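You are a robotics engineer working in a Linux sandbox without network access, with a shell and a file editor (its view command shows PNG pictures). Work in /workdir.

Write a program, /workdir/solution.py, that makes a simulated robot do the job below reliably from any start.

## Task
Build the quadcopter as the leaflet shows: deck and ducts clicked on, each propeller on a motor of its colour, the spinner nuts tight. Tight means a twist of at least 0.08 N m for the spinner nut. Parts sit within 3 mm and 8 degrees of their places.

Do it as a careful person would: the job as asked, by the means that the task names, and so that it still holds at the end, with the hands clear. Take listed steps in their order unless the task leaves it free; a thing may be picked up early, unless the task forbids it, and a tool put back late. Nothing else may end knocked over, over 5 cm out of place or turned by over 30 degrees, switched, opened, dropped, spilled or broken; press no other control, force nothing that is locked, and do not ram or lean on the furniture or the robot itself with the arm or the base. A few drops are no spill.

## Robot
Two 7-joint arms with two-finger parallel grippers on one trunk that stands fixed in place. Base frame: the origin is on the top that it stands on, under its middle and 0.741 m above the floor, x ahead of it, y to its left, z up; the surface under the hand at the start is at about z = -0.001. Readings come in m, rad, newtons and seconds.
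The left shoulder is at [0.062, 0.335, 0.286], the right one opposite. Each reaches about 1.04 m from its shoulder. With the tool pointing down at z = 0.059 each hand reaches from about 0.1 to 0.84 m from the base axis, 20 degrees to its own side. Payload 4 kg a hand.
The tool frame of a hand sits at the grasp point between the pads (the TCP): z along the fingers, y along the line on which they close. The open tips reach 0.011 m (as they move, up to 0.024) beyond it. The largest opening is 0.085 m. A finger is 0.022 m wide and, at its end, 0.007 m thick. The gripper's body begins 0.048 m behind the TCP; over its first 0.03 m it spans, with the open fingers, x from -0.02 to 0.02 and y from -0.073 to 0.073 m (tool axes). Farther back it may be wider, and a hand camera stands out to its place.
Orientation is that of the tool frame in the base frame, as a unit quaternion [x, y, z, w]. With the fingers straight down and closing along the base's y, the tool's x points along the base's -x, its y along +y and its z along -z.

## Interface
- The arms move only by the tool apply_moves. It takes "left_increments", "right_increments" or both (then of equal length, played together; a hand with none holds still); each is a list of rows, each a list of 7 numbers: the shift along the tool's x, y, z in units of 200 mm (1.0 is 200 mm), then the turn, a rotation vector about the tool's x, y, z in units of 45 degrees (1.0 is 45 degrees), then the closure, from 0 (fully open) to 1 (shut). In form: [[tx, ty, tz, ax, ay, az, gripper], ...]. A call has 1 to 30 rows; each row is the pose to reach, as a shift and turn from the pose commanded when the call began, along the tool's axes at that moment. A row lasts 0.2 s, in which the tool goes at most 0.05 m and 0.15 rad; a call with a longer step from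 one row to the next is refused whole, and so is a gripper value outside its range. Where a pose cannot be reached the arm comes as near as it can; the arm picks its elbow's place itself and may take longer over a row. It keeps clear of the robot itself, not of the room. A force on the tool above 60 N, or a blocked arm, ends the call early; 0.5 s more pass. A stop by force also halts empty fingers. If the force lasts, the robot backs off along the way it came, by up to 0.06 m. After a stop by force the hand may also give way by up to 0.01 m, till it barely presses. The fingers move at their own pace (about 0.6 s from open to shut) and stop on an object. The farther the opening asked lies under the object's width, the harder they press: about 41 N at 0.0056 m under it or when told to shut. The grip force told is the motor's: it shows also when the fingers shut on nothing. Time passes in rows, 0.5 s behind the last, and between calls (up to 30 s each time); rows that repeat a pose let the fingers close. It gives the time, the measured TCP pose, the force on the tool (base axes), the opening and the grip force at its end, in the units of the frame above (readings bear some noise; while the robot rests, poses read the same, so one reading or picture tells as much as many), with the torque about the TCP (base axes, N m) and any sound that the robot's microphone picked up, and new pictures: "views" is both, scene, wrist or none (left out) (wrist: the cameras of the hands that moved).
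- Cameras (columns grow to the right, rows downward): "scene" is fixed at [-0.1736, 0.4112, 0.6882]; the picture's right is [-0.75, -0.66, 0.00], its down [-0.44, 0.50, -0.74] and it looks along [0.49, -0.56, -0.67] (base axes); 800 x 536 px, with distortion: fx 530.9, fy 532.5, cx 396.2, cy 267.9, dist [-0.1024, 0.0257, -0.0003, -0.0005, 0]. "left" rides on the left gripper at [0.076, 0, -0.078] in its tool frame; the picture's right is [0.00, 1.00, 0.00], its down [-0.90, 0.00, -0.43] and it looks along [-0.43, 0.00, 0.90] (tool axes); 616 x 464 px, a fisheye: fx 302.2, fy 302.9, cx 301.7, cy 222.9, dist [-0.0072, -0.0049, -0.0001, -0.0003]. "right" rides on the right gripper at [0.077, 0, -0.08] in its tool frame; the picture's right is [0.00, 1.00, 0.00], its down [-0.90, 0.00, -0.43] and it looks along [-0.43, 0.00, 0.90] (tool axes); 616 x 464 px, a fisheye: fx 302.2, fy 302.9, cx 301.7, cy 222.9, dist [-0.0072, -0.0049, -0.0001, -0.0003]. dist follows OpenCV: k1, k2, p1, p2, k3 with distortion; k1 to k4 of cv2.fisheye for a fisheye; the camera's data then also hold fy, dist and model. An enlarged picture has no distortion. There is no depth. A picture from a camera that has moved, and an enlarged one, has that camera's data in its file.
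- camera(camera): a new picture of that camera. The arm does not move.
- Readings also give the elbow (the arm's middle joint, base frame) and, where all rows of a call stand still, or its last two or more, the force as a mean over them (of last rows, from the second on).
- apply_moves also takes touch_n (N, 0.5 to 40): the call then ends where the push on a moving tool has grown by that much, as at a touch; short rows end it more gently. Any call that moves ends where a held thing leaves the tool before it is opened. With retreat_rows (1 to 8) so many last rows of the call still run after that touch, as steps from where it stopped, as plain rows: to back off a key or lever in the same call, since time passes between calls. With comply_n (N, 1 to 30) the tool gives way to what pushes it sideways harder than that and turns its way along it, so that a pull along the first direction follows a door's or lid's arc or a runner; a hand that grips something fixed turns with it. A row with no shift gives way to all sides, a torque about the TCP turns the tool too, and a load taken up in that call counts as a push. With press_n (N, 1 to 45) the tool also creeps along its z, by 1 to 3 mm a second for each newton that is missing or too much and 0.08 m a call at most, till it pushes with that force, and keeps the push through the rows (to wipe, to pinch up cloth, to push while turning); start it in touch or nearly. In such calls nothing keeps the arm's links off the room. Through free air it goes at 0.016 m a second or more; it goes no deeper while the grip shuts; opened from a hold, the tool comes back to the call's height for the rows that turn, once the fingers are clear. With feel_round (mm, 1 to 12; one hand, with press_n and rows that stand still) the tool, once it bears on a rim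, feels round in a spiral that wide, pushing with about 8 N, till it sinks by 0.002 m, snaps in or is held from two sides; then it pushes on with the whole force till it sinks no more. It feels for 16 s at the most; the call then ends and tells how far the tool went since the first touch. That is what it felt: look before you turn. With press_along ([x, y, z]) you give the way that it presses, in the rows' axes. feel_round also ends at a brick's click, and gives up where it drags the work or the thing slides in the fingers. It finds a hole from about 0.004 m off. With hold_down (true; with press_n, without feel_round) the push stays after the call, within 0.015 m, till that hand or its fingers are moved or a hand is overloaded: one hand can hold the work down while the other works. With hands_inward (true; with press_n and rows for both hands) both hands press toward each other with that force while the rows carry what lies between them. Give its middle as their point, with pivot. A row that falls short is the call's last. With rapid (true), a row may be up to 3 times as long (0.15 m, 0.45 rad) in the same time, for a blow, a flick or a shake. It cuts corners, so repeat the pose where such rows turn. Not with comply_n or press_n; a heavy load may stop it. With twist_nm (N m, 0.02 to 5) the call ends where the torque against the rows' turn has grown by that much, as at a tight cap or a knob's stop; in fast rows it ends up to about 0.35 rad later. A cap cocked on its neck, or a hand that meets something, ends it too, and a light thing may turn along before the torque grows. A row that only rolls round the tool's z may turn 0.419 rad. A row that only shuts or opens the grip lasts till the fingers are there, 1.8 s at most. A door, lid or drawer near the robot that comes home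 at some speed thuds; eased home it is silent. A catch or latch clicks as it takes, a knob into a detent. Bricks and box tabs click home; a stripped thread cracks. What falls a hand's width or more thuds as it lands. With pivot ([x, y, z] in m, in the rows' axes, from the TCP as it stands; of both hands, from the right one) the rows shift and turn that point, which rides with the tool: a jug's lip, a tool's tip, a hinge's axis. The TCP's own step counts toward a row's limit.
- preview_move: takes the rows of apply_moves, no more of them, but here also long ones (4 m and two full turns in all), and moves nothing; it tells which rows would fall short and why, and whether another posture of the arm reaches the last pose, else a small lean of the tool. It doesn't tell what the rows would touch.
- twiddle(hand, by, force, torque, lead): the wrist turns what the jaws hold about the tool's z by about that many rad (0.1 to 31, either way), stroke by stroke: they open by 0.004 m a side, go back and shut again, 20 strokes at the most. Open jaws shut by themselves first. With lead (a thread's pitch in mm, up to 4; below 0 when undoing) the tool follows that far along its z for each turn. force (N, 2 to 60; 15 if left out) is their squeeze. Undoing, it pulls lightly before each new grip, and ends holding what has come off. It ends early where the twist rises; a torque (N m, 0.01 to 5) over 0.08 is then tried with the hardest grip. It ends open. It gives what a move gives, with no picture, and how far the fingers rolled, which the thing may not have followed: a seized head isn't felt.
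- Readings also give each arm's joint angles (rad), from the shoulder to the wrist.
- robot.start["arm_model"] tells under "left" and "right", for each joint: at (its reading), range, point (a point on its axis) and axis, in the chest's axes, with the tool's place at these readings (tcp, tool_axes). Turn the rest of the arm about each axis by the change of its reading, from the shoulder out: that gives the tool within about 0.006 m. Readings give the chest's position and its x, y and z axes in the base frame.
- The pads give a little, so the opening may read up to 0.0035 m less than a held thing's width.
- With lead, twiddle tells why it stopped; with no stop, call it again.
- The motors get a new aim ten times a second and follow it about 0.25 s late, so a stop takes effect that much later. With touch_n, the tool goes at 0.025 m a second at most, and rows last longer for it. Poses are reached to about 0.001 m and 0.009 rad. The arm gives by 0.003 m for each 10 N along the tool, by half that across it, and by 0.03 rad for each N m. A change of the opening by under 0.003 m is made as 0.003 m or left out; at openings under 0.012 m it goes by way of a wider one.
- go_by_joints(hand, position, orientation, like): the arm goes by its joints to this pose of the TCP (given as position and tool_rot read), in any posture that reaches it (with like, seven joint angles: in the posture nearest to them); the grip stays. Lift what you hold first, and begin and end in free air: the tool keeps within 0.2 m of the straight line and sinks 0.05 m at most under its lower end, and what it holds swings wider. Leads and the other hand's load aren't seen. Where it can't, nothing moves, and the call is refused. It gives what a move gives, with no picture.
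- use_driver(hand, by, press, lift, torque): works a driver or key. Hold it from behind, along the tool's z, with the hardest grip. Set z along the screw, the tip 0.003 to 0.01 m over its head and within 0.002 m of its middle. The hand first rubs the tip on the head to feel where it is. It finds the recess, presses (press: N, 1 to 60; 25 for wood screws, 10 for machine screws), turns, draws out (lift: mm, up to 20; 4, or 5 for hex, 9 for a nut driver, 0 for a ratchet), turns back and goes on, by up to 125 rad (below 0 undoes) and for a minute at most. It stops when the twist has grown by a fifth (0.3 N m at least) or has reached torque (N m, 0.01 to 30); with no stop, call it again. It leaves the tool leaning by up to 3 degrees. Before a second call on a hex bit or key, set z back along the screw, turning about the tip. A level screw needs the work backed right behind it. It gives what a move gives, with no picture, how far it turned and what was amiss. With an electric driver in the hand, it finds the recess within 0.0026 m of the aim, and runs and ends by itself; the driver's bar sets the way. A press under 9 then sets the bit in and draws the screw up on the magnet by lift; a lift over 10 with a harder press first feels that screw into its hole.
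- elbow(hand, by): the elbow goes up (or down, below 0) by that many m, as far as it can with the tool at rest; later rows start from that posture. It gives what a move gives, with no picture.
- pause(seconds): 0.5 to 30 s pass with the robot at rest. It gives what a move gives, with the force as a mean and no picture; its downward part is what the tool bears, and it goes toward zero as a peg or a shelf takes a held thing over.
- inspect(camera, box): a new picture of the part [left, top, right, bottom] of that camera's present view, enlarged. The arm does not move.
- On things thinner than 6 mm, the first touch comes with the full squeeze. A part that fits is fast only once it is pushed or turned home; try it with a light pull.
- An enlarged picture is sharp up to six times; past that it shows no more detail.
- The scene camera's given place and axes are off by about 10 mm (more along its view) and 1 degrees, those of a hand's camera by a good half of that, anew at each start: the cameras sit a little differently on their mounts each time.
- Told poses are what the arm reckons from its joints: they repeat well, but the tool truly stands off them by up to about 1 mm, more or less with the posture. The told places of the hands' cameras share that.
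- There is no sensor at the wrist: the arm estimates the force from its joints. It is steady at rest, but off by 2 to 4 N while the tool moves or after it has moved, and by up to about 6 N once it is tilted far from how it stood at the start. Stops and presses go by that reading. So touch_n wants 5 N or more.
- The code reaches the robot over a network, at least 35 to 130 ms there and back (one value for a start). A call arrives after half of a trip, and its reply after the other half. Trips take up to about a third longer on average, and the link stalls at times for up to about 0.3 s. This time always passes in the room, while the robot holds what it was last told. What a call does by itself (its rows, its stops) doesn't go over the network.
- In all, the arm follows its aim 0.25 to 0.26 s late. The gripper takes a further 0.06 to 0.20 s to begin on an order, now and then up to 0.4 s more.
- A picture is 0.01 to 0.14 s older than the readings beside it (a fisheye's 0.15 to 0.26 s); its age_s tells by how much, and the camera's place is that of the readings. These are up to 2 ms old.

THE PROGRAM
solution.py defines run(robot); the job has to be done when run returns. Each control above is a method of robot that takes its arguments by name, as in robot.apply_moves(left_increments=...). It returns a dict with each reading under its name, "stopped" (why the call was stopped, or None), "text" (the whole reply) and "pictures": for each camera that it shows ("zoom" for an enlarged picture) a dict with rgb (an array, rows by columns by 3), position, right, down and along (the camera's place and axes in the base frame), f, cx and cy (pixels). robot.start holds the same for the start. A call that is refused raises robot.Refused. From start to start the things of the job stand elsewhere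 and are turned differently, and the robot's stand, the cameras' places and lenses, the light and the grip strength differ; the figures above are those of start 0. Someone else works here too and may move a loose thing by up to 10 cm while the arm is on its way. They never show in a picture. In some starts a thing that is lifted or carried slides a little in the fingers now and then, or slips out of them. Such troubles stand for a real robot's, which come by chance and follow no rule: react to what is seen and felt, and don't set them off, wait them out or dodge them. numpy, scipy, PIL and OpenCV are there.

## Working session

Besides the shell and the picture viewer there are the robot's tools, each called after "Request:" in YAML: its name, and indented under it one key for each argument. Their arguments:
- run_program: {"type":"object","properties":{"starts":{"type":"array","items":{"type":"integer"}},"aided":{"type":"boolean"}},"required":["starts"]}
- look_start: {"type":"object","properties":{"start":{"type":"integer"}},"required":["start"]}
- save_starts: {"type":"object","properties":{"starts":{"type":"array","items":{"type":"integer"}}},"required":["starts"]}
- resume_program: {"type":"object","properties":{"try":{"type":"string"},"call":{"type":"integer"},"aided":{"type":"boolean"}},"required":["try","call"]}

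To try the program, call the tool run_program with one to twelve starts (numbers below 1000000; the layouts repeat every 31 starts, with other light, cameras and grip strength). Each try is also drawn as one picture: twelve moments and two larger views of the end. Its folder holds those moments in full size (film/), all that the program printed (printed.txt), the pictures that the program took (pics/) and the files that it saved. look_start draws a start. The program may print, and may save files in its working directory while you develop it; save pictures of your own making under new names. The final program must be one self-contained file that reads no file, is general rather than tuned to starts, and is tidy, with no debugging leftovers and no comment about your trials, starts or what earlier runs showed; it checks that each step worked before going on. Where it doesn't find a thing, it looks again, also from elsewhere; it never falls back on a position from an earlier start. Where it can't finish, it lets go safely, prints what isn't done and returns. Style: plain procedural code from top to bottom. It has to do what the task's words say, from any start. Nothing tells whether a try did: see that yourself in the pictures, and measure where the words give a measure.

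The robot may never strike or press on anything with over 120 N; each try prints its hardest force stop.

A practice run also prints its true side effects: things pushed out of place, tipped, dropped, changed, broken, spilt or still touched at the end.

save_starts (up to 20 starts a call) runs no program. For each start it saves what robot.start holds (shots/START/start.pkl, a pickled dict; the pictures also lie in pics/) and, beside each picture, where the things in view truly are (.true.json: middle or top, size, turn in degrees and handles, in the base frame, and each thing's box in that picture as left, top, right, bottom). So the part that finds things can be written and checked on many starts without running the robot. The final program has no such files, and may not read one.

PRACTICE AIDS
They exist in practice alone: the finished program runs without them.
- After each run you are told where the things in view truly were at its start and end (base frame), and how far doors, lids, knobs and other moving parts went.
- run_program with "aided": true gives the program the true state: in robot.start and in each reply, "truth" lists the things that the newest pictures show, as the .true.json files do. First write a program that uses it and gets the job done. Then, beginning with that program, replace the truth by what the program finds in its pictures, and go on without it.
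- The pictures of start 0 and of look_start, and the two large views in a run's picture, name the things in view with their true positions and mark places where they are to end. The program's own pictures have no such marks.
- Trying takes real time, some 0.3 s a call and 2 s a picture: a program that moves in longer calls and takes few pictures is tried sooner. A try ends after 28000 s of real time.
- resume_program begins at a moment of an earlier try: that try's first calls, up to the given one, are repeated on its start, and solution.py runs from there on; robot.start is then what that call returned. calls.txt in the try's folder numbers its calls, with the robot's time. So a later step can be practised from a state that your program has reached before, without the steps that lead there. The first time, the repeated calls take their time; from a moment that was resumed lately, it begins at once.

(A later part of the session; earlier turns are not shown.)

```bash
cd /workdir && cat src/h_plan.py src/i_work.py
```

```text
# ---------------------------------------------------------------- choosing a grasp

def tips_on(grip, approach, floors, offset):
    """Where the finger tips go, in the part's axes, so that the pads cover most of the faces; and how much they cover.

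    A floor is a direction and the level along it that both corners of the tips have to stay above. Offset is how far
    to the side of the faces' middle the pads should be.
    """
    across, upward, edge = np.cross(grip["axis"], grip["up"]), grip["up"], np.cross(grip["axis"], approach)
    ticks, shares = np.arange(-16, 16.1, 0.4), np.linspace(-0.8, 0.8, 5)
    tips = (grip["centre"] + ticks[:, None, None] * across + ticks[:, None] * upward).reshape(-1, 3)
    for up, level in floors:
        tips = tips[tips @ up - 11 * abs(edge @ up) >= level - 0.05]
    if not len(tips):
        return None, 0.0
    spots = grip["centre"] + (shares[:, None, None] * grip["span"][0] * across + shares[:, None] * grip["span"][1] * upward).reshape(-1, 3)
    depth, aside = (tips[:, None] - spots) @ approach, np.abs((tips[:, None] - spots) @ edge)
    margin = np.minimum(depth, 11 - aside)
    cover = np.interp(margin.min(1), (-0.5, 1.3, 5.5), (0, 0.9, 1)) if grip["pinch"] else np.clip(margin / 2 + 0.25, 0, 1).mean(1)
    best = np.argmax(cover - 0.01 * np.abs((tips - grip["centre"]) @ edge - offset) + 0.002 * np.minimum(depth.min(1), 3))
    return tips[best], cover[best]


def holds(thing, source, target, seating):
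    """The ways to hold a part that is to go from one pose to another, as the tool's poses in the part's axes."""
    name, facts, found = thing["kind"], KINDS[thing["kind"]], []
    bounds = [(way, level + 2 + min(len(thing["failures"]), 4)) for way, level in walls()]
    depths = [world["table"] + 1.2] + [middle_of(thing)[2] - 2] * has_fallen(name, middle_of(thing))
    offsets = (0, -5, 5) if world["leeway"] and room_distance(source[None, :3, 3])[0] < 100 else (0,)
    for grip, angle, lowest, offset in itertools.product(facts["grips"], range(-180, 180, 10), depths, offsets):
        approach = turn(grip["axis"] * angle * DEG)[:3, :3] @ -grip["up"]
        leans = [angle_between(approach, -pose[2, :3]) / DEG for pose in (source, target)]
        even = abs(source[2, :3] @ grip["axis"]) < 0.6 and abs(target[2, :3] @ grip["axis"]) < 0.2
        if not even or leans[0] > 72 or leans[1] > (facts["slant"] if seating else 70) + 2:
            continue
        if grip["slack"] and (seating or min(source[2, 2], target[2, 2]) < 0.99):
            continue
        if grip["pinch"] and min(source[2, :3] @ grip["up"], target[2, :3] @ grip["up"]) < 0.95:
            continue
        if approach[2] > 0.01 if grip["ledge"] else grip["floor"] is None and (seating or approach[2] < 0):
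            continue
        floors = [(way @ source[:3, :3], level - way @ source[:3, 3] + abs(way @ source[:3, :3] @ grip["axis"]) * (grip["width"] / 2 + 11))
                  for way, level in ((Z, lowest), *bounds)]
        if not seating:
            floors.append((target[2, :3], world["table"] + (1.2 if leans[1] < 5 else -4.5) - target[2, 3]))
        if seating or grip["ledge"]:
            floors.append((Z, grip["floor"]))
        if name == "frame" and things_of("battery", "seated"):
            floors.append((Z, 7 + leans[0]))
        tips, cover = tips_on(grip, approach, floors, offset)
        for side in (-1, 1) if cover > (0.9 if grip["pinch"] and not world["leeway"] else 0.3) else ():
            tool = shift(*tips - tip_reach(grip["width"]) * approach)
            tool[:3, :3] = np.array([np.cross(side * grip["axis"], approach), side * grip["axis"], approach]).T
            under = sum(max(0.0, -pose[2, :3] @ tool[:3, 0] - 0.55) for pose in (source, target))
            cost = sum(leans) / 20 + 6 * (1 - cover) + 10 * under + 0.12 * (grip["width"] - facts["grips"][0]["width"]) + abs(offset)
            centres, radii = balls_on_tool([source @ tool, target @ tool], grip["width"])
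            if (centres[..., 2] - radii)[:, radii > 8].min() > world["table"] + 1:
                found.append({"tool": tool, "width": grip["width"], "slack": grip["slack"], "cost": cost + 3 * grip["slack"] ** 0.3})
    return sorted(found, key=lambda hold: hold["cost"])


def stations(grasp):
    """The poses that a hand passes at a grasp: just short of it, drawn back from it, and lifted."""
    return [shift(0, 0, 2) @ grasp, grasp @ shift(0, 0, -45), shift(0, 0, 22) @ grasp]


def strain(hand, thing, pose, hold, opening):
    """How awkward it is to have the open hand round a part at a pose, and to come there; None if it cannot be done."""
    poses = stations(pose @ hold["tool"])
    joints = clear_posture(hand, poses, opening, ignore=[thing])
    if joints is None or hand_room(hand, [poses[0] @ shift(0, 0, -back) for back in range(3, 40, 3)], opening, ignore=[thing]).min() < 0:
        return None
    return np.abs(joints) @ [0, 0, 2, 0, 0.5, 0, 0.3] + 1.5 * max(0.0, abs(joints[3] - 1.6) - 0.6) + 5 * max(0.0, 0.4 - abs(joints[5]))


def ways_to_pick(thing, target, seating):
    """Every hand and hold with which a part can be picked up so as to end turned like the target, the best first."""
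    source = at_rest(thing["kind"], thing["pose"], world["table"])
    source, ways = thing["pose"] if source is None else source, []
    plays = (8,) if world["leeway"] or thing["failures"] else (16, 8)
    for hold, hand in itertools.product(holds(thing, source, target, seating), HANDS):
        for play in plays if world["arms"][hand]["calibrated"] and not (hold["slack"] and len(ways) > 9) else ():
            opening = min(85, hold["width"] + hold["slack"] + play)
            cost = strain(hand, thing, source, hold, opening)
            if cost is not None:
                failures = sum(tried == hand and gap(tool, hold["tool"])[1] < 0.1 for tried, tool in thing["failures"])
                cost += hold["cost"] + 0.5 * world["arms"][hand]["parked"] + 4 / play + failures
                ways.append({**hold, "hand": hand, "opening": opening, "cost": cost})
                break
    return sorted(ways, key=lambda way: way["cost"])


def plan_seating(thing, seat):
    """The best way to take a part straight to its seat on the frame, or None."""
    frame, count, plans = things_of("frame")[0], KINDS[thing["kind"]]["symmetry"], []
    for way in ways_to_pick(thing, frame["pose"] @ seat, True):
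        if plans and way["cost"] > min(plan["cost"] for plan in plans):
            break
        for k in range(count):
            target = seat @ turn(Z * 2 * PI * k / count)
            cost = strain(way["hand"], thing, frame["pose"] @ target, way, way["width"] + 8)
            if cost is not None:
                outward = (target @ way["tool"])[:2, 0] @ seat[:2, 3] / 100
                plans.append({**way, "target": target, "cost": way["cost"] + cost + 0.7 + outward})
    return min(plans, key=lambda plan: plan["cost"], default=None)


def fixed_distance(points):
    """The distance to everything that stays where it is, and to a strip along the table's open edge."""
    brink = np.maximum(points @ world["room"]["axes"][:, 0] - world["room"]["front"] - 80, points[:, 2] - world["table"])
    return np.min([room_distance(points), brink] + [distance_to(model, pose, points) for model, pose in world["fixtures"]], axis=0)


def reaches_of(points):
    return np.array([np.linalg.norm((points - shoulder_of(hand))[:, :2], axis=1) for hand in HANDS])


def ease_of(points):
    """For each hand, how far the points lie within the ring where it works with ease."""
    idle = np.array([[not world["arms"][hand]["calibrated"]] for hand in HANDS])
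    return np.minimum(reaches_of(points) - 278, 700 - reaches_of(points)) - 1000 * idle


def table_spots(stride, room):
    """A grid of the places on the table that are in easy reach and have so much room round them."""
    spots = CELLS[::stride, ::stride][world["room"]["inside"][::stride, ::stride]] + world["table"] * Z
    return spots[(ease_of(spots).max(0) > 0) & (fixed_distance(spots + 8 * Z) > room)]


def motors_at(pose):
    return apply(pose, [(x, y, 0) for x, y, _ in MOTORS])


def in_the_way(name, pose, finger_room=24):
    """The loose parts that lie where such a part is to go; a nut also needs room for the fingers."""
    found = []
    for thing in things_of(None, "loose"):
        points = apply(thing["pose"], KINDS[thing["kind"]]["model"]["edges"][::3, :3]) * [1, 1, 0] + (pose[2, 3] + 10) * Z
        room = np.linalg.norm((points - pose[:3, 3])[:, :2], axis=1).min() - KINDS[name]["radius"]
        if name == "frame" and room < 60:
            room = distance_to(model_of(name), pose, points + 2 * Z).min() - 8
        if thing["kind"] != "frame" and room < (finger_room if thing["kind"] == "nut" and name in ("frame", "duct") else 3):
            found.append(thing)
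    return found


def workable(site):
    """Whether a hand could bring each part to its seat if the frame stood at the site, on a cleared table."""
    hands = [hand for hand in HANDS if world["arms"][hand]["calibrated"]]
    things, world["things"], good = world["things"], [{"kind": "frame", "pose": site, "state": "loose"}], True
    for step in STEPS:
        parts = [{"kind": name, "pose": site @ seat, "state": "seated", "failures": []} for name, seat in step]
        world["things"] += parts
        for part in parts:
            good = good and any(strain(hand, part, part["pose"], hold, hold["width"] + 12) is not None
                                for hold in holds(part, part["pose"], part["pose"], True) for hand in hands)
    world["things"] = things
    return good


def building_sites(away):
    """Poses of the frame in which a hand can work and turn over every seat; first those about so far from where it is."""
    here = things_of("frame")[0]["pose"]
    poses = [here] + [shift(*spot) @ turn(Z * (yaw_of(here) + k * PI / 8)) for spot in table_spots(5, 60) for k in range(-4, 4)]
    seats = np.vstack([np.vstack([motors_at(pose), pose[:3, 3]]) for pose in poses])
    spare = np.min([ease_of(seats).max(0), reaches_of(seats).min(0) - 180, fixed_distance(seats + 8 * Z) - 44,
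                    fixed_distance(seats + 138 * Z) - 112], axis=0).reshape(-1, 5).min(1)
    least = min(6, spare.max() - 10)
    if not away and spare[0] > least - (14 if things_of(None, "seated") else 6) and workable(here):
        return [here]
    poses = sorted((pose for pose, room in zip(poses, spare) if room > least), key=lambda pose: abs(gap(pose, here)[0] - away))[:400]
    return sorted(poses, key=lambda pose: len(in_the_way("frame", pose)) + abs(gap(pose, here)[0] - away) / 150 + gap(pose, here)[1])


def free_spots(thing, hands):
    """Bare places on the table, in reach of the hands, with room for a part and the fingers; the handiest first."""
    spots = table_spots(4, 20)
    room = fixed_distance(spots + 8 * Z)
    for other in things_of(None, "loose", "lost"):
        if other is not thing and other["pose"] is not None:
            room = np.minimum(room, distance_to(KINDS[other["kind"]]["model"], other["pose"], spots + 10 * Z))
    for place, radius in [(motor, 68) for motor in motors_at(world["site"])] + world["taken"]:
        room = np.minimum(room, np.linalg.norm(spots - place, axis=1) - radius)
    room -= KINDS[thing["kind"]]["radius"]
    ease = ease_of(spots) - 5
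    merit = np.minimum(room, 45) + 0.2 * np.clip(ease, -40, 100).sum(0) + 0.2 * np.minimum(fixed_distance(spots + 110 * Z), 130)
    chosen = []
    for k in np.argsort(0.04 * np.linalg.norm(spots - middle_of(thing), axis=1) - merit):
        reached = any(ease[HANDS.index(hand), k] > 0 for hand in hands)
        if room[k] > 10 and reached and all(np.linalg.norm(spots[k] - spot) > 55 for spot in chosen):
            chosen.append(spots[k])
    return chosen[:16]


def plan_setting(thing, ways, targets):
    """The ways to set a part down on the table at any of the targets, the best first."""
    costs = [(way, target, strain(way["hand"], thing, shift(0, 0, 2.5) @ target, way, min(85, way["width"] + way["slack"] + 12)))
             for way in ways for target in targets]
    plans = [{**way, "target": target, "cost": way["cost"] + cost} for way, target, cost in costs if cost is not None]
    return sorted(plans, key=lambda plan: plan["cost"])


def plan_shift(thing, rest, suits, ways=None):
    """A way to set a part down at a bare place, lying as rest says, in a pose for which suits is true; or None."""
    ways = ways or ways_to_pick(thing, shift(0, 0, world["table"]) @ rest, False)
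    for some in filter(None, (ways[:4], ways[4:14])):
        for spot in free_spots(thing, {way["hand"] for way in some}):
            targets = [shift(*spot) @ turn(Z * (yaw_of(thing["pose"] @ inverse(rest)) + k * PI / 6)) @ rest for k in range(12)]
            for plan in plan_setting(thing, some, [target for target in targets if max(gap(target, thing["pose"]) / np.array([20, 0.3])) > 1])[:4]:
                before, thing["pose"] = thing["pose"], plan["target"]
                good, thing["pose"] = suits(thing), before
                if good:
                    return plan
    return None


def next_rests(thing):
    """The ways to set a part down that bring it nearer to upright; a flat one on its back is leant so that it falls over."""
    facts, level = KINDS[thing["kind"]], thing["pose"][2, 2]
    if facts["height"] > 0.8 * facts["radius"]:
        halfway = [rest for rest in facts["rests"] if abs(rest[2, 2]) < 0.1]
    else:
        halfway = [shift(0, 0, z) @ lying(facts, turn(way * lean * DEG)) for lean in (51, 61) for z in (12, 24) for way in (X, -X, Y, -Y)]
    return [HERE] * bool(level > -0.6) + halfway * bool(level < -0.5)


def can_stand_up(thing):
    return any(ways_to_pick(thing, shift(0, 0, world["table"]) @ rest, False) for rest in next_rests(thing))


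def plan_handier(thing, suits):
    """A way to stand a part upright where suits is true; or else to stand it anywhere, or lay it where it can be stood up."""
    alike = [rest for rest in KINDS[thing["kind"]]["rests"] if rest[2, 2] < 0.9 and rest[2, :3] @ thing["pose"][2, :3] > 0.6]
    aims = [(rest, suits if rest is HERE else can_stand_up) for rest in next_rests(thing)]
    aims += [(rest, can_stand_up) for rest in (HERE, *alike) if alike and thing["moves"] < 6]
    return next(filter(None, (plan_shift(thing, *aim) for aim in aims)), None)


# ---------------------------------------------------------------- handling

def holding(hand):
    """Whether the fingers still stand on the part that they took."""
    arm = world["arms"][hand]
    return 86.5 - 85.5 * arm["closure"] < opening_of(hand) < arm["width"] + 2.2 and reading(hand, "grasp_force") > 8


def let_go(hand, state, play=10.0, back=45.0):
    """Opens the fingers and draws them back; state is what has become of the part."""
    arm = world["arms"][hand]
    thing, held = arm["load"]
    move_thing(thing, tool_pose(hand) @ held)
    thing["state"], arm["load"] = state, None
    if (state == "lost" or thing["pose"][2, 2] < 0.8 and thing["kind"] != "nut") and thing["kind"] != "frame":
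        world["falls"].append((thing["kind"], middle_of(thing)))
    set_opening(hand, min(85.5, arm["width"] + play))
    if back:
        glide(hand, tool_pose(hand) @ shift(0, 0, -back), step=6)


def grasp_at(hand, thing, hold):
    """The tool's pose for a hold. Close by the arm's base it is turned aside and set deeper; the fingers then turn the part along."""
    ahead = (thing["pose"] @ hold)[:3, 2] * [1, 1, 0]
    grasps = [shift(*0.2 * abs(a) * ahead) @ turned(thing["kind"], thing["pose"], Z * a * DEG) @ hold for a in (0, -7, 7, -14, 14)]
    cramped = np.linalg.norm((grasps[0][:3, 3] - shoulder_of(hand))[:2]) < 150
    return next((grasp for grasp in grasps if cramped and not meets_body(hand, grasp @ shift(0, 0, 2))), grasps[0])


def take_hold(thing, plan):
    """Grips a part as planned; False if it has moved or the fingers do not get round it."""
    hand, hold, planned = plan["hand"], plan["tool"], thing["pose"]
    arm = world["arms"][hand]
    thing["failures"].append((hand, hold))
    if not park(other_hand(hand)):
        return False
    set_opening(hand, plan["opening"])
    if not travel(hand, planned @ hold @ shift(0, 0, -45), *stations(planned @ hold)):
        return False
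    for reach in (12, 3):
        if not still_there(hand, thing, reach):
            return False
        grasp = grasp_at(hand, thing, hold)
        if not (can_glide(hand, stations(grasp)[0], [thing]) and arrive(hand, grasp @ shift(0, 0, -22))):
            return False
    touched = glide(hand, grasp, step=2.0, touch_n=7)["stopped"]
    if gap(tool_pose(hand), grasp)[0] > (2 if touched else 4):
        glide(hand, grasp @ shift(0, 0, -45), step=6)
        return False
    set_opening(hand, KINDS[thing["kind"]]["grips"][0]["width"] - 12)
    thing.update(state="held", source=thing["pose"])
    arm.update(load=(thing, shift(*(inverse(tool_pose(hand)) @ grasp)[:3, 3] * [1, 0, 1]) @ inverse(hold)), aslant=plan["slack"] > 0,
               width=plan["width"] + np.clip(opening_of(hand) + 1 - plan["width"], 0, plan["slack"]))
    if not holding(hand):
        let_go(hand, "loose", plan["opening"] - plan["width"])
        return False
    return True


def lift(hand):
    """Takes the gripped part up; False if it did not come along."""
    thing, grasp = world["arms"][hand]["load"][0], world["arms"][hand]["aim"]
    glide(hand, shift(0, 0, 45 if can_glide(hand, shift(0, 0, 45) @ grasp, [thing]) else 22) @ grasp, step=4)
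    if not holding(hand):
        let_go(hand, "lost", back=0)
        return False
    thing["failures"].clear()
    return True


def set_down(hand, target):
    """Sets the held part down on the table; False if it cannot get there or the place is taken."""
    arm = world["arms"][hand]
    thing, target = arm["load"][0], shift(0, 0, arm["table"] - world["table"]) @ target
    tool = target @ inverse(arm["load"][1])
    world["taken"].append((target[:3, 3], 30))
    if not travel(hand, shift(0, 0, 36) @ tool, *stations(tool)) or not holding(hand):
        return False
    if not arm["aslant"]:
        sight_load(hand)
    tool = target @ inverse(arm["load"][1])
    corners = apply(tool, [(x, 0, tip_reach(arm["width"])) for x in (-11, 11)])
    tool = shift(0, 0, max(0.3, arm["table"] + 0.7 - corners[:, 2].min())) @ tool
    if not can_glide(hand, shift(0, 0, 6) @ tool, [thing]):
        return False
    glide(hand, shift(0, 0, 32) @ tool, step=6)
    if not glide(hand, shift(0, 0, 6) @ tool, step=4, touch_n=8)["stopped"]:
        glide(hand, tool, step=1.2, touch_n=7)
    if gap(tool_pose(hand), tool)[0] > 5 or not holding(hand):
        glide(hand, shift(0, 0, 45) @ tool, step=6)
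        return False
    world["taken"].pop()
    let_go(hand, "loose", 14)
    move_thing(thing, target)
    return still_there(hand, thing, 8)


def roll_out(nut):
    """Rolls a lying nut away from what it lies against, under the end face of the shut fingers."""
    middle, centre = middle_of(nut), np.r_[apply(nut["pose"], 6 * Z)[:2], world["table"] + 8.2]
    ways = np.outer([1, -1], unit(np.cross(nut["pose"][:3, 2], Z)))
    gains = fixed_distance(centre + 20 * ways) - fixed_distance(centre[None])
    way, strokes = ways[gains.argmax()], itertools.product((0, 10, 18, 21, 24, 27, 30), (16, 12, 8), (1, -1), HANDS)
    for lean, length, side, hand in strokes if gains.max() > 8 else ():
        tool = pointing(np.arctan2(*side * way[1::-1]), -side * lean * DEG)
        start = shift(*centre) @ tool @ shift(side * (8 - length), 0, -8.2 - tip_reach(0))
        end = shift(*length * way) @ start @ shift(side * length)
        poses = [start @ shift(0, 0, -40), start, end, end @ shift(0, 0, -40)]
        if world["arms"][hand]["calibrated"] and clear_posture(hand, poses, 0, ignore=[nut]) is not None and park(other_hand(hand)):
            nut["rolls"] += 1
            set_opening(hand, 0)
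            if travel(hand, *poses) and still_there(hand, nut, 3):
                found = shift(*middle_of(nut) - middle)
                glide(hand, found @ start, step=3, touch_n=8)
                if gap(tool_pose(hand), found @ start)[0] < 3:
                    send(hand, list(found @ np.array([start] * 5 + [*np.linspace(start, end, length + 2)])), press_n=8)
                glide(hand, tool_pose(hand) @ shift(0, 0, -40), step=4)
                nut["pose"] = shift(*length * way) @ nut["pose"]
                still_there(hand, nut, 20)
            return True
    return False


def slide_leaflet():
    """Pushes the leaflet a little way from the wall with the shut fingers, to make room for a hand beside it."""
    hand, axes = "right", world["room"]["axes"]
    depth, side = (CELLS[world["room"]["leaflets"] == 0] @ axes)[:, :2].T
    edge = np.sort(side)[10]
    corner = shift(*axes @ [np.sort(depth[side < edge + 40])[5], edge, world["table"]]) @ turn(Z * yaw_of(axes))
    for tilt, yaw in itertools.product((60, 40), (0, -20, 20)):
        start, end = (corner @ shift(70, aside, 136) @ pointing(yaw * DEG, tilt * DEG) @ shift(0, 0, -7) for aside in (-24, SLIDE - 13.5))
        poses = [start @ shift(0, 0, -40), start, end @ shift(0, 0, -40)]
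        if clear_posture(hand, poses, 0) is not None and park(other_hand(hand)):
            set_opening(hand, 0)
            if travel(hand, *poses, end) and arrive(hand, start, 4):
                glide(hand, end, step=2, touch_n=8)
                world["slot"] = edge + SLIDE - gap(tool_pose(hand), end)[0] - 2
                glide(hand, shift(*-8 * axes[:, 1]) @ tool_pose(hand))
                glide(hand, tool_pose(hand) @ shift(0, 0, -40), step=8)
                take_stock(hand)
                return True
    return False


def height_over(hand, seat):
    """How far the held part is above its seat."""
    return (inverse(things_of("frame")[0]["pose"] @ seat) @ tool_pose(hand) @ world["arms"][hand]["load"][1])[2, 3]


def sight_frame(hand, reach):
    frame = things_of("frame")[0]
    if frame["state"] != "lost" and not sight(hand, frame, reach):
        frame["state"] = "lost"
    return frame["state"] != "lost"


def keep_to_frame(hand):
    """Measures the frame; if it has been moved, finds it and takes the hand back to where it stood over it."""
    frame, opening = things_of("frame")[0], opening_of(hand)
    stand = inverse(frame["pose"]) @ tool_pose(hand)
    for _ in range(3):
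        if gap(frame["pose"] @ stand, tool_pose(hand))[0] < 4 and sight_frame(hand, 8):
            return True
        look_round(frame)
        if frame["state"] != "lost" and park(other_hand(hand)):
            set_opening(hand, opening)
            travel(hand, frame["pose"] @ stand)
    return False


def insert(hand, seat):
    """Brings the held part over its seat, lines it up by sight and lowers it; False if it does not go in."""
    arm, frame = world["arms"][hand], things_of("frame")[0]
    lead, hover = KINDS[arm["load"][0]["kind"]]["lead"], max(45, OVERHEAD - seat[2, 3])

    def aim(height):
        return frame["pose"] @ shift(0, 0, height) @ seat @ inverse(arm["load"][1])

    def line_up(reach):
        return (holding(hand) and sight_load(hand) and sight_frame(hand, reach)
                and can_glide(hand, aim(6)) and arrive(hand, aim(lead + 2 + reach / 3)))

    if frame["state"] == "lost" or not travel(hand, aim(hover), *stations(aim(0))):
        return False
    top, world["snapped"] = tool_pose(hand)[2, 3], False
    if line_up(10) and line_up(3):
        send(hand, [aim(height) for height in np.arange(lead + 2, -1.1, -1.0)], touch_n=12)
        for force in (12, 20, 0):
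            if not (sight_frame(hand, 3) or world["snapped"]):
                break
            sight_load(hand)
            if world["snapped"] or height_over(hand, seat) < 2.4:
                return True
            if force and holding(hand):
                send(hand, [arm["aim"]] * 2, press_n=force, feel_round=force / 6, press_along=(-arm["aim"][2, :3]).tolist())
    glide(hand, shift(0, 0, top - tool_pose(hand)[2, 3]) @ tool_pose(hand), step=4)
    return False


def press_home(name, seat):
    """Presses with the finger tips on a part that lies on its seat, harder and harder, till it snaps in.

    Returns the hand that stands over the seat afterwards, if any.
    """
    frame, (opening, level, forces) = things_of("frame")[0], KINDS[name]["press"]
    stands = [(hand, seat @ shift(0, 0, level + tip_reach(opening) + 6) @ pointing(k * PI / 2)) for hand in HANDS for k in range(4)]
    stands.sort(key=lambda entry: gap(frame["pose"] @ entry[1], tool_pose(entry[0]))[1] + 4 * world["arms"][entry[0]]["parked"])
    for hand, stand in stands:
        poses = [shift(0, 0, z) @ frame["pose"] @ stand for z in (40, 3)]
        if world["arms"][hand]["calibrated"] and clear_posture(hand, poses, opening) is not None and park(other_hand(hand)):
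            set_opening(hand, opening)
            if not (travel(hand, *poses) and keep_to_frame(hand) and arrive(hand, frame["pose"] @ stand)):
                return None
            glide(hand, frame["pose"] @ shift(0, 0, -8.5) @ stand, step=1.5, touch_n=7)
            for force in forces:
                if not world["snapped"]:
                    send(hand, [world["arms"][hand]["aim"]] * 6, press_n=force)
            for height in (6, 20, 45):
                glide(hand, frame["pose"] @ shift(0, 0, height) @ stand, step=8)
            return hand
    return None


def tighten(hand):
    """Screws the nut between the fingers down till the twist has risen to half as much again as is asked."""
    arm, reply = world["arms"][hand], {"stopped": None}
    for _ in range(5):
        if not reply["stopped"]:
            reply = note(world["robot"].twiddle(hand=hand, by=14, lead=1.0, torque=0.12))
    arm["closure"] = 1 - (arm["width"] + 10) / 85.5
    track_aim(hand)
    return "torque asked" in (reply["stopped"] or "")
```

```bash
cd /workdir && cat src/j_main.py
```

```text
# ---------------------------------------------------------------- building

def put_away(hand):
    """Frees a hand: what it holds goes back on the table, and what has slipped out is noted as lost."""
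    arm = world["arms"][hand]
    for _ in range(2):
        if arm["load"] and holding(hand):
            thing, held = arm["load"]
            glide(hand, shift(0, 0, 25) @ tool_pose(hand), step=6)
            rest = min(KINDS[thing["kind"]]["rests"], key=lambda rest: angle_between(rest[2, :3], thing["source"][2, :3]) + rest[2, 3] / 99)
            way = {"hand": hand, "tool": inverse(held), "width": arm["width"], "slack": 0.0, "cost": 0.0}
            plan = None if thing["kind"] == "frame" else plan_shift(thing, rest, bool, [way])
            set_down(hand, plan["target"] if plan else thing["source"])
    if arm["load"] and holding(hand):
        glide(hand, shift(0, 0, arm["table"] - middle_of(arm["load"][0])[2]) @ tool_pose(hand), step=4, touch_n=6)
    if arm["load"]:
        let_go(hand, "lost", back=45 * holding(hand))


def relocate(thing, plan):
    """Takes a part to another place on the table."""
    if plan is None:
        return False
    done = take_hold(thing, plan) and lift(plan["hand"]) and set_down(plan["hand"], plan["target"])
    put_away(plan["hand"])
    thing["moves"] += done
    return done


def settle_frame(away=0):
    """Sees to it that the frame stands where all its seats can be worked on; False while that is not yet so."""
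    frame = things_of("frame")[0]
    world["site"] = frame["pose"]
    sites = building_sites(away)
    if sites[0] is frame["pose"]:
        return True
    ways = ways_to_pick(frame, frame["pose"], False)[:6]
    for site in filter(workable, sites[:40]):
        blockers = in_the_way("frame", site)
        plans = plan_setting(frame, ways, [site])
        if ways and (blockers or plans):
            world["site"] = site
            relocate(blockers[0], plan_handier(blockers[0], can_stand_up)) if blockers else relocate(frame, plans[0])
            return False
    return True


def clear_away(thing):
    """Takes a part, or the frame with all that is on it, well away from where it is."""
    if thing["kind"] == "frame":
        return not settle_frame(220)
    place = place_of(thing)
    return relocate(thing, plan_handier(thing, lambda moved: np.linalg.norm(place_of(moved) - place) > 60 and can_stand_up(moved)))


def distance_over(thing, place):
    """A part's distance from a pose with which it is lined up; None if it is not."""
    distance, angle = gap(thing["pose"], place)
    if KINDS[thing["kind"]]["symmetry"] > 4:
        angle = angle_between(thing["pose"][:3, 2], Z)
    return distance if np.linalg.norm((thing["pose"] - place)[:2, 3]) < 2.5 and angle < 6 * DEG else None


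def check_seat(hand, thing, seat):
    """Measures a part that has been let go on the frame: its distance from its seat, or None if it is not over it."""
    frame, model = things_of("frame")[0], KINDS[thing["kind"]]["model"]
    if not keep_to_frame(hand):
        return None
    thing["pose"] = place = frame["pose"] @ seat
    spread = (0.3, 0.3, 2, 0.3, 0.3, 5) if thing["kind"] == "nut" else (1, 1, 1 if KINDS[thing["kind"]]["press"] else 0.1, 2, 2, 5)
    starts = [shift(0, 0, z) @ place for z in np.arange(0, 2 * KINDS[thing["kind"]]["proud"] + 0.1, 3)]
    found = best_fit(model, starts, portrait(hand, model, place, 8), spread, others=neighbours(thing, place[:3, 3]),
                     reaches=(2, 1.5, 0.9, 0.55, 0.35))
    if agrees(found):
        thing["pose"] = found["pose"]
    elif not sight(hand, thing, 10):
        thing["state"] = "lost"
        return None
    return distance_over(thing, place)


def make_fast(hand, thing, seat):
    """Lets go of a part in its seat, presses it home or screws it down where that is asked, and checks it."""
    name, frame = thing["kind"], things_of("frame")[0]
    fast = tighten(hand) if name == "nut" else world["snapped"] or not KINDS[name]["press"]
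    grasp = inverse(frame["pose"]) @ tool_pose(hand)
    let_go(hand, "loose")
    for _ in range(4):
        distance = check_seat(hand, thing, seat)
        if distance is None or fast and distance < 2.2:
            return distance is not None
        if name == "nut":
            fast = arrive(hand, frame["pose"] @ grasp, 3) and tighten(hand)
            grasp = inverse(frame["pose"]) @ tool_pose(hand)
            glide(hand, shift(0, 0, 45) @ tool_pose(hand), step=6)
        elif KINDS[name]["press"]:
            hand, fast = press_home(name, seat), world["snapped"] or KINDS[name]["press"][2] is not CLICK
            if hand is None:
                break
    return False


def seat_under(thing, seat):
    """The seat, turned as the part is, if the part already lies in it and only has to be made fast; else None."""
    facts, frame = KINDS[thing["kind"]], things_of("frame")[0]
    for k in range(facts["symmetry"]):
        target = seat @ turn(Z * 2 * PI * k / facts["symmetry"])
        distance = distance_over(thing, frame["pose"] @ target)
        if distance is not None and distance < 2 * facts["proud"] + 2:
            return target
    return None


def mount(thing, plan):
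    """Picks a part up, sets it into its seat and makes it fast."""
    hand, frame = plan["hand"], things_of("frame")[0]
    if not take_hold(thing, plan):
        return False
    seat, world["snapped"] = seat_under(thing, plan["target"]), thing["snapped"]
    for _ in range(3 if seat is None and lift(hand) else 0):
        if holding(hand) and insert(hand, shift(0, 0, KINDS[thing["kind"]]["proud"]) @ plan["target"]):
            seat = plan["target"]
            break
        if holding(hand):
            look_round(frame)
    if seat is not None and make_fast(hand, thing, seat):
        thing.update(state="seated", on_frame=seat, pose=frame["pose"] @ seat)
    thing["snapped"] = world["snapped"]
    put_away(hand)
    return thing["state"] == "seated"


def make_room(parts):
    """Clears the way to parts that no hand or camera can get at.

    First a nut is rolled out, then the fingers may go right up to the walls and the leaflet's foot, then the leaflet is
    slid aside, then the neighbours are moved.
    """
    if any(thing["kind"] == "nut" and thing["state"] == "loose" and thing["pose"][2, 2] < 0.5 and thing["rolls"] < 4
           and fixed_distance(middle_of(thing)[None])[0] < 25 and roll_out(thing) for thing in parts):
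        return True
    if not world["leeway"] and any(room_distance(place_of(thing)[None])[0] < 100 for thing in parts):
        world["leeway"] = True
        return True
    depths = [middle_of(thing) @ world["room"]["axes"][:, 0] for thing in parts]
    if world["slot"] is None and max(depths, default=0) > world["room"]["back"] - LEAFLET - 20 and slide_leaflet():
        return True
    world["taken"] += [(place_of(thing), 130) for thing in parts]
    near = [(distance_to(model_of(other["kind"]), other["pose"], place_of(thing)[None])[0] + 70 * (other["kind"] == "frame"), other)
            for thing in parts for other in things_of(None, "loose") if other is not thing and other["moves"] < 4]
    return any(distance < 125 and clear_away(other) for distance, other in sorted(near, key=lambda entry: entry[0]))


def clear_middle():
    """Frees a place that both hands reach, where a part can be handed over."""
    others = [thing for thing in things_of(None, "loose") if thing["moves"] < 4 and ease_of(place_of(thing)[None]).min() > -40]
    return any(map(clear_away, sorted(others, key=lambda thing: (thing["kind"] == "frame", -ease_of(place_of(thing)[None]).min()))))


def advance(jobs):
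    """Does the next thing that brings one of a step's jobs on; a job that is done leaves the list."""
    if things_of(None, "lost"):
        find_lost()
    frame = things_of("frame")[0]
    if frame["state"] == "lost" or not settle_frame():
        return
    jobs.sort(key=lambda job: (1, 0, 2)[min(2, len(in_the_way(job[0], frame["pose"] @ job[1])))])
    name, seat = jobs[0]
    jobs.append(jobs.pop(0))
    blockers = in_the_way(name, frame["pose"] @ seat)
    parts = [thing for thing in blockers if thing["kind"] == name][:1] or things_of(name, "loose")
    for thing in blockers:
        if not any(thing is part for part in parts):
            plan = plan_handier(thing, can_stand_up)
            if plan or any(thing is other for other in in_the_way(name, frame["pose"] @ seat, 3)):
                relocate(thing, plan) if plan else make_room([thing])
                return
    plans = [(thing, plan_seating(thing, seat)) for thing in parts]
    plans = sorted((entry for entry in plans if entry[1]), key=lambda entry: entry[1]["cost"])
    if plans:
        if mount(*plans[0]):
            jobs.pop()
            world.update(taken=[], leeway=False)
        return
    for thing in sorted(parts, key=lambda thing: len(thing["failures"]) - can_stand_up(thing)):
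        plan = plan_handier(thing, lambda moved: plan_seating(moved, seat))
        if plan:
            if relocate(thing, plan):
                jobs.insert(0, jobs.pop())
            elif len(thing["failures"]) % 3 == 2 and thing["state"] == "loose":
                make_room([thing])
            return
    fallen = [thing for thing in things_of(name, "lost") if thing["pose"] is not None and has_fallen(name, place_of(thing))]
    if not (make_room(parts + fallen) or any(map(can_stand_up, parts)) and clear_middle()):
        for thing in parts:
            thing["state"] = "lost"


def build(steps):
    """Works through the leaflet's steps; what is done is struck from them."""
    survey()
    for jobs in steps if any(arm["calibrated"] for arm in world["arms"].values()) else ():
        for _ in range(12 + 8 * len(jobs)):
            if jobs:
                advance(jobs)
        if jobs:
            break


def run(robot):
    set_up(robot)
    steps = [list(step) for step in STEPS]
    try:
        build(steps)
    except robot.Refused as refusal:
        print(f"The robot refused a call: {refusal}")
    for hand in sorted(HANDS, key=lambda hand: world["arms"][hand]["parked"]):
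        put_away(hand)
        park(hand)
    missing = [KINDS[name]["title"] for jobs in steps for name, _ in jobs]
    print("Not fitted: " + ", ".join(missing) + "." if missing else "The quadcopter is built.")
```

```bash
cd /workdir && cat tmp/pin.py; python3 tmp/pin.py '04[2-9]_*' | tail -80; grep -n "leeway" src/*.py
```

```text
import re,glob,sys,numpy as np
tot={}
for d in sorted(sum((glob.glob('runs/'+g) for g in sys.argv[1:]),[])):
    L=open(d+'/log.txt').read().split('\n')
    for i,l in enumerate(L):
        m=re.search(r'> take_hold <nut loose \[(.*?)\] yaw (\S+) tilt (\S+)> <plan (\w+) w(\S+) o(\S+) cost (\S+) hold \[(.*?)\] yaw (\S+) tilt (\S+) target .* tilt (\S+)>',l)
        if not m: continue
        w=float(m[5]); out='?'
        for k in range(i+1,len(L)):
            if '< take_hold False' in L[k]: out='NOGRIP'+('+sq' if any('left the tool' in x for x in L[i:k]) else ''); break
            if '< lift False' in L[k]: out='LIFT'; break
            if 'left the tool' in L[k] and any('< take_hold True' in x for x in L[i:k]): out='DROP'; break
            if '< set_down' in L[k] or '< insert' in L[k]: out='ok' if 'True' in L[k] else 'setF'; break
        op=[re.search(r'open (\S+)',x)[1] for x in L[i:k] if ' open ' in x and 'None' not in x]
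        p=np.array(m[8].split(),float)
        key=('flat' if w==16.3 else 'odd', round(float(m[3])/45), round(float(m[11])/45), out); tot[key]=tot.get(key,0)+1
        if w!=16.3 or out!='ok': print(d[5:],'w%.1f'%w,'src tilt',m[3],'->',m[11],'cost',m[7],'hold',p,m[9],m[10],out,op[-1:] )
for k in sorted(tot): print(k,tot[k])
043_start75 w16.3 src tilt 90.0 -> 0.0 cost 8.51 hold [-15.14  -0.    22.58] -180.0 150.0 DROP ['0.0239']
043_start75 w16.3 src tilt 90.0 -> 90.0 cost 0.88 hold [-18.28  -0.     6.  ] 0.0 90.0 DROP ['0.0328']
043_start75 w16.3 src tilt 90.0 -> 0.0 cost 8.76 hold [-15.14  -0.    22.58] -180.0 150.0 DROP ['0.0325']
043_start94 w23.5 src tilt 90.0 -> 90.0 cost 10.93 hold [-14.77  16.1   18.14] -153.4 115.7 NOGRIP+sq ['0.0036']
043_start94 w21.2 src tilt 90.0 -> 90.0 cost 2.16 hold [-19.34   1.73  12.49] -5.0 98.6 ok ['0.0197']
043_start94 w23.1 src tilt 89.6 -> 90.0 cost 9.61 hold [-17.48  10.42  17.01] -147.3 119.5 NOGRIP []
043_start96 w18.7 src tilt 90.0 -> 90.0 cost 3.92 hold [-19.93  -1.25   4.85] 5.4 70.7 ok ['0.0163']
043_start98 w16.3 src tilt 90.0 -> 0.0 cost 8.79 hold [-15.14  -0.    22.58] -180.0 150.0 setF ['0.0165']
043_start98 w21.2 src tilt 90.0 -> 90.0 cost 2.25 hold [-19.34   1.73  12.49] -5.0 98.6 ok ['0.0196']
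044_start105 w22.3 src tilt 90.0 -> 90.0 cost 3.34 hold [-19.09   1.71   9.7 ] 74.7 97.6 ok ['0.0163']
044_start105 w21.4 src tilt 90.0 -> 90.0 cost 9.18 hold [-17.29  12.39  10.68] -140.0 90.0 ok ['0.0209']
044_start105 w16.3 src tilt 90.0 -> 0.0 cost 10.37 hold [-20.18  -0.    17.54] 0.0 120.0 DROP ['0.0324']
044_start108 w16.3 src tilt 90.0 -> 0.0 cost 9.30 hold [-20.18  -0.    17.54] 0.0 120.0 DROP ['0.0316']
044_start108 w16.3 src tilt 0.0 -> 0.0 cost 2.78 hold [ 0.   -0.   27.88] -60.0 180.0 setF ['0.0333']
044_start108 w18.7 src tilt 90.0 -> 90.0 cost 0.80 hold [-20.21   0.     9.5 ] 0.0 90.0 ok ['0.0165']
044_start108 w16.3 src tilt 90.0 -> 0.0 cost 9.80 hold [-17.47  -0.    21.71] -180.0 140.0 DROP ['0.0333']
044_start108 w18.7 src tilt 90.0 -> 90.0 cost 2.20 hold [-20.21   0.     9.5 ] 0.0 90.0 ok ['0.0165']
044_start112 w16.3 src tilt 90.0 -> 90.0 cost 0.77 hold [-18.28  -0.     6.  ] 0.0 90.0 setF ['0.0164']
044_start113 w16.3 src tilt 90.0 -> 0.0 cost 10.15 hold [-19.31  -0.    19.87] 0.0 130.0 DROP ['0.0317']
044_start113 w16.3 src tilt 90.0 -> 90.0 cost 0.94 hold [-18.28  -0.     6.  ] 0.0 90.0 DROP ['0.0324']
044_start113 w18.7 src tilt 90.0 -> 90.0 cost 0.63 hold [-20.21   0.     9.5 ] 0.0 90.0 ok ['0.0156']
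044_start113 w23.5 src tilt 90.0 -> 90.0 cost 6.36 hold [-19.75  -9.06  14.07] -56.3 104.5 NOGRIP ['0.0391']
044_start113 w23.3 src tilt 90.0 -> 90.0 cost 6.62 hold [-19.79 -10.12  13.12] -58.4 99.8 ok ['0.0235']
044_start125 w23.5 src tilt 90.0 -> 90.0 cost 11.23 hold [-14.77  14.37  17.14] -153.4 115.7 setF ['0.0397']
044_start125 w21.2 src tilt 90.0 -> 90.0 cost 2.20 hold [-19.34   1.73  12.49] -5.0 98.6 ok ['0.0195']
044_start135 w18.7 src tilt 90.0 -> 90.0 cost 3.20 hold [-19.93   1.25   4.85] -5.4 70.7 ok ['0.0164']
044_start135 w16.3 src tilt 90.0 -> 90.0 cost 2.13 hold [-19.51  -0.     2.51] 0.0 80.0 DROP ['0.0324']
044_start135 w18.7 src tilt 90.0 -> 90.0 cost 1.25 hold [-20.21  -0.     9.5 ] -0.0 90.0 ok ['0.0164']
044_start135 w23.3 src tilt 90.0 -> 90.0 cost 7.57 hold [-19.99   5.81   7.32] 68.8 83.3 NOGRIP ['0.0394']
044_start135 w23.3 src tilt 90.0 -> 90.0 cost 8.44 hold [-19.99   6.18   7.18] 68.8 83.3 NOGRIP ['0.0386']
044_start135 w23.3 src tilt 90.0 -> 90.0 cost 10.17 hold [-19.99   6.94   6.91] 68.8 83.3 NOGRIP ['0.0386']
044_start135 w23.3 src tilt 90.0 -> 90.0 cost 5.22 hold [-19.88   5.37  11.39] 68.8 96.7 NOGRIP ['0.0386']
044_start135 w23.3 src tilt 90.0 -> 90.0 cost 6.40 hold [-19.88   6.5   11.8 ] 68.8 96.7 NOGRIP []
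044_start135 w23.3 src tilt 89.9 -> 90.0 cost 7.28 hold [-19.88   5.75  11.52] 68.8 96.7 ok ['0.0226']
044_start135 w18.7 src tilt 118.8 -> 90.0 cost 2.25 hold [-14.51  -2.15   1.48] 8.5 61.1 ok ['0.016']
044_start156 w23.5 src tilt 90.0 -> 90.0 cost 11.26 hold [-14.77  14.37  17.14] -153.4 115.7 setF ['0.0394']
044_start156 w21.2 src tilt 90.0 -> 90.0 cost 2.20 hold [-19.34   1.73  12.49] -5.0 98.6 ok ['0.0197']
044_start76 w21.2 src tilt 90.0 -> 90.0 cost 0.99 hold [-20.11   0.     9.5 ] 0.0 90.0 ok ['0.0197']
044_start78 w18.7 src tilt 90.0 -> 90.0 cost 4.12 hold [-19.93   1.25   4.85] -5.4 70.7 ok ['0.0164']
044_start80 w23.1 src tilt 90.0 -> 90.0 cost 2.86 hold [-19.03   1.18   9.25] 77.0 96.4 ok ['0.0233']
044_start80 w18.7 src tilt 90.0 -> 90.0 cost 1.28 hold [-20.21   0.     9.5 ] 0.0 90.0 ok ['0.0163']
044_start83 w18.7 src tilt 90.0 -> 90.0 cost 1.64 hold [-19.44  -0.9   12.86] 2.6 99.7 ok ['0.0163']
044_start83 w23.3 src tilt 90.0 -> 90.0 cost 9.88 hold [-14.86  10.31   5.68] -151.5 72.8 ok ['0.0228']
049_start1009 w23.3 src tilt 90.0 -> 90.0 cost 5.14 hold [-19.88  -2.8    8.41] -68.8 83.3 ok ['0.0231']
049_start1040 w16.3 src tilt 90.0 -> 0.0 cost 7.37 hold [-15.14  -0.    22.58] -180.0 150.0 DROP ['0.0324']
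049_start1040 w21.4 src tilt 90.0 -> 90.0 cost 4.81 hold [-20.17  -5.96  10.68] -70.0 90.0 ok ['0.0209']
049_start1040 w18.7 src tilt 118.4 -> 90.0 cost 2.98 hold [-14.51   2.15   1.48] -8.5 61.1 NOGRIP ['0.0344']
049_start1040 w21.2 src tilt 119.0 -> 90.0 cost 3.64 hold [-14.43   4.13   2.35] 40.9 64.3 NOGRIP []
049_start1040 w22.6 src tilt 88.0 -> 90.0 cost 2.01 hold [-14.6    6.22  11.15] 79.8 91.7 ok ['0.0212']
049_start1071 w23.1 src tilt 90.0 -> 90.0 cost 4.41 hold [-19.93  -2.34   6.3 ] -64.6 77.3 setF ['0.0155']
049_start118 w22.3 src tilt 90.0 -> 90.0 cost 1.77 hold [-17.46   1.55   9.51] 90.0 90.0 ok ['0.0165']
049_start53 w21.2 src tilt 90.0 -> 90.0 cost 1.41 hold [-20.11   0.     9.5 ] 0.0 90.0 ok ['0.0189']
049_start57 w18.7 src tilt 90.0 -> 90.0 cost 2.63 hold [-19.44   0.9   12.86] -2.6 99.7 ok ['0.016']
049_start58 w21.4 src tilt 90.0 -> 90.0 cost 3.61 hold [-19.27  -3.44  10.68] -80.0 90.0 ok ['0.0209']
049_start90 w18.7 src tilt 90.0 -> 90.0 cost 8.27 hold [-20.11  -2.98  20.61] 8.5 118.9 NOGRIP ['0.008']
049_start90 w18.7 src tilt 90.4 -> 90.0 cost 4.98 hold [-19.93  -2.28  18.02] 5.4 109.3 NOGRIP []
049_start90 w22.6 src tilt 90.0 -> 90.0 cost 7.25 hold [-20.04 -11.85  12.14] -69.7 93.4 DROP ['0.0308']
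049_start90 w21.4 src tilt 90.0 -> 90.0 cost 4.52 hold [-20.17   6.    10.68] 70.0 90.0 NOGRIP []
049_start90 w22.6 src tilt 90.1 -> 90.0 cost 4.55 hold [-19.89   8.31  11.52] 69.7 93.4 ok ['0.0213']
049_start91 w23.1 src tilt 90.0 -> 90.0 cost 7.58 hold [-19.73   5.75  13.09] 53.0 108.7 ok ['0.0153']
('flat', 0, 0, 'DROP') 1
('flat', 0, 0, 'ok') 183
('flat', 0, 0, 'setF') 1
('flat', 2, 0, 'DROP') 9
('flat', 2, 0, 'NOGRIP') 6
('flat', 2, 0, 'ok') 183
('flat', 2, 0, 'setF') 1
('flat', 2, 2, 'DROP') 3
('flat', 2, 2, 'ok') 49
('flat', 2, 2, 'setF') 1
('flat', 3, 2, 'NOGRIP') 1
('flat', 3, 2, 'ok') 6
('flat', 3, 2, 'setF') 2
('odd', 2, 2, 'DROP') 2
('odd', 2, 2, 'NOGRIP') 14
('odd', 2, 2, 'NOGRIP+sq') 1
('odd', 2, 2, 'ok') 52
('odd', 2, 2, 'setF') 3
('odd', 3, 2, 'NOGRIP') 2
('odd', 3, 2, 'ok') 1
src/e_arms.py:47:    world.update(robot=robot, readings={}, arms={}, views=[], fixtures=[], room=None, taken=[], falls=[], slot=None, leeway=False,
src/e_arms.py:225:    room, doubt = world["room"], 7 * (height < 200) * (not world["leeway"]) - 2
src/e_arms.py:234:    ahead = 10 - 15 * world["leeway"] * (height < 35) - 0.57 * np.clip(height, 0, 270)
src/e_arms.py:235:    leaning = on_map(room["leaflets"], points + ahead[:, None] * room["axes"][:, 0]) * (1.25 if world["leeway"] else 1) - 1
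src/h_plan.py:31:    offsets = (0, -5, 5) if world["leeway"] and room_distance(source[None, :3, 3])[0] < 100 else (0,)
src/h_plan.py:53:        for side in (-1, 1) if cover > (0.9 if grip["pinch"] and not world["leeway"] else 0.3) else ():
src/h_plan.py:82:    plays = (8,) if world["leeway"] or thing["failures"] else (16, 8)
src/j_main.py:144:    if not world["leeway"] and any(room_distance(place_of(thing)[None])[0] < 100 for thing in parts):
src/j_main.py:145:        world["leeway"] = True
src/j_main.py:185:            world.update(taken=[], leeway=False)
```

```bash
cd /workdir && grep -n "board" runs/049_start58/log.txt | cut -c1-220 | head -40; ls runs/049_start58 | head -20; cat runs/049_start58/printed.txt | tail -5
```

```text
31:      fit 7 board e0.91 c0.84 ok [ 589.68 -352.29    0.65] yaw 88.5 tilt 0.2 moved [0.43 0.32 0.65]
32:      recognise right board [ 589.25 -350.98    7.  ]  True 1.7s
116:    fit 32 board e0.89 c0.84 ok [ 594.15 -353.06   -7.78] yaw 88.9 tilt 0.0 moved [-0.   -0.02 -0.12]
117:    recognise right board [ 594.39 -353.18   -2.29]  True 1.8s
192:THING board loose [ 594.15 -353.06   -7.78] yaw 88.9 tilt 0.0
206:==== ADVANCE ['camera', 'board'] call 93
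256:==== ADVANCE ['board'] call 118
260:> plan_seating <board loose [ 594.15 -353.06   -7.78] yaw 88.9 tilt 0.0> [ 0.   4.  16.2] yaw 0.0 tilt 0.0 [call 118 t 234.9]
262:> mount <board loose [ 594.15 -353.06   -7.78] yaw 88.9 tilt 0.0> <plan right w22 o38.0 cost 4.36 hold [ 2.65  0.   31.1 ] yaw 0.0 tilt 170.0 target [ 0.   4.  16.2] yaw 180.0 tilt 0.0> [call 118 t 234.9]
263:  > take_hold <board loose [ 594.15 -353.06   -7.78] yaw 88.9 tilt 0.0> <plan right w22 o38.0 cost 4.36 hold [ 2.65  0.   31.1 ] yaw 0.0 tilt 170.0 target [ 0.   4.  16.2] yaw 180.0 tilt 0.0> [call 118 t 234.9]
266:    fit 61 board e0.87 c0.89 ok [ 593.95 -352.99   -7.74] yaw 89.0 tilt 0.0 moved [-0.2   0.08 -0.08]
267:    fit 62 board e0.88 c0.88 ok [ 594.23 -352.62   -7.74] yaw 89.0 tilt 0.0 moved [ 0.28  0.37 -0.08]
278:==== ADVANCE ['board'] call 130
280:  > look_round <board lost [ 594.65 -352.39   37.06] yaw 88.9 tilt 0.0> [call 130 t 259.4]
284:      fit 63 board e0.82 c0.84 ok [ 594.84 -347.15   -7.72] yaw 4.6 tilt 0.0 moved [-0.26 -0.31 -0.06]
285:      recognise right board [ 595.1  -346.84   -0.66]  True 10.0s
294:> plan_seating <board loose [ 594.84 -347.15   -7.72] yaw 4.6 tilt 0.0> [ 0.   4.  16.2] yaw 0.0 tilt 0.0 [call 134 t 268.8]
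296:> mount <board loose [ 594.84 -347.15   -7.72] yaw 4.6 tilt 0.0> <plan right w22 o30.0 cost 4.28 hold [ 0.    0.   29.47] yaw -0.0 tilt 180.0 target [ 0.   4.  16.2] yaw 180.0 tilt 0.0> [call 134 t 268.8]
297:  > take_hold <board loose [ 594.84 -347.15   -7.72] yaw 4.6 tilt 0.0> <plan right w22 o30.0 cost 4.28 hold [ 0.    0.   29.47] yaw -0.0 tilt 180.0 target [ 0.   4.  16.2] yaw 180.0 tilt 0.0> [call 134 t 268.8]
300:    fit 64 board e0.82 c0.66 ok [ 595.4  -347.16   -7.72] yaw 4.6 tilt 0.0 moved [ 0.56 -0.01 -0.06]
301:    fit 65 board e0.79 c0.61 ok [ 595.35 -346.98   -7.65] yaw 4.7 tilt 0.0 moved [-0.05  0.17  0.01]
310:      fit 66 board e0.71 c0.69 ok [ 295.16 -112.3    68.37] yaw 18.0 tilt 0.9 moved [-0.22 -0.04 -0.07]
314:      fit 68 board e0.73 c0.82 ok [ 295.06 -111.67   21.21] yaw 17.9 tilt 0.3 moved [-0.07  0.02 -0.05]
320:      fit 71 board e0.68 c0.85 ok [ 295.34 -111.59    8.4 ] yaw 18.4 tilt 0.1 moved [0.07 0.   0.01]
323:  > make_fast right <board held [ 295.34 -111.59    8.4 ] yaw 18.4 tilt 0.1> [ 0.   4.  16.2] yaw 180.0 tilt 0.0 [call 155 t 308.0]
326:    > check_seat right <board loose [ 295.43 -111.55    8.45] yaw 18.4 tilt 0.1> [ 0.   4.  16.2] yaw 180.0 tilt 0.0 [call 157 t 312.0]
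330:      fit 73 board e0.74 c0.68 ok [ 295.52 -111.48    8.77] yaw 18.5 tilt 0.0 moved [ 0.48  0.43 -0.03]
332:    SEAT board 0.6473400648478489 [ 0.59  0.26 -0.03] yaw 0.3 tilt 0.0
1414:THING board seated [ 299.21 -107.76    9.  ] yaw 13.6 tilt 0.1
calls.txt
f001.jpg
f002.jpg
f003.jpg
f004.jpg
f005.jpg
f006.jpg
f007.jpg
f008.jpg
f009.jpg
f010.jpg
f011.jpg
f012.jpg
f013.jpg
f014.jpg
f015.jpg
f016.jpg
f017.jpg
f018.jpg
f019.jpg
The quadcopter is built.
```

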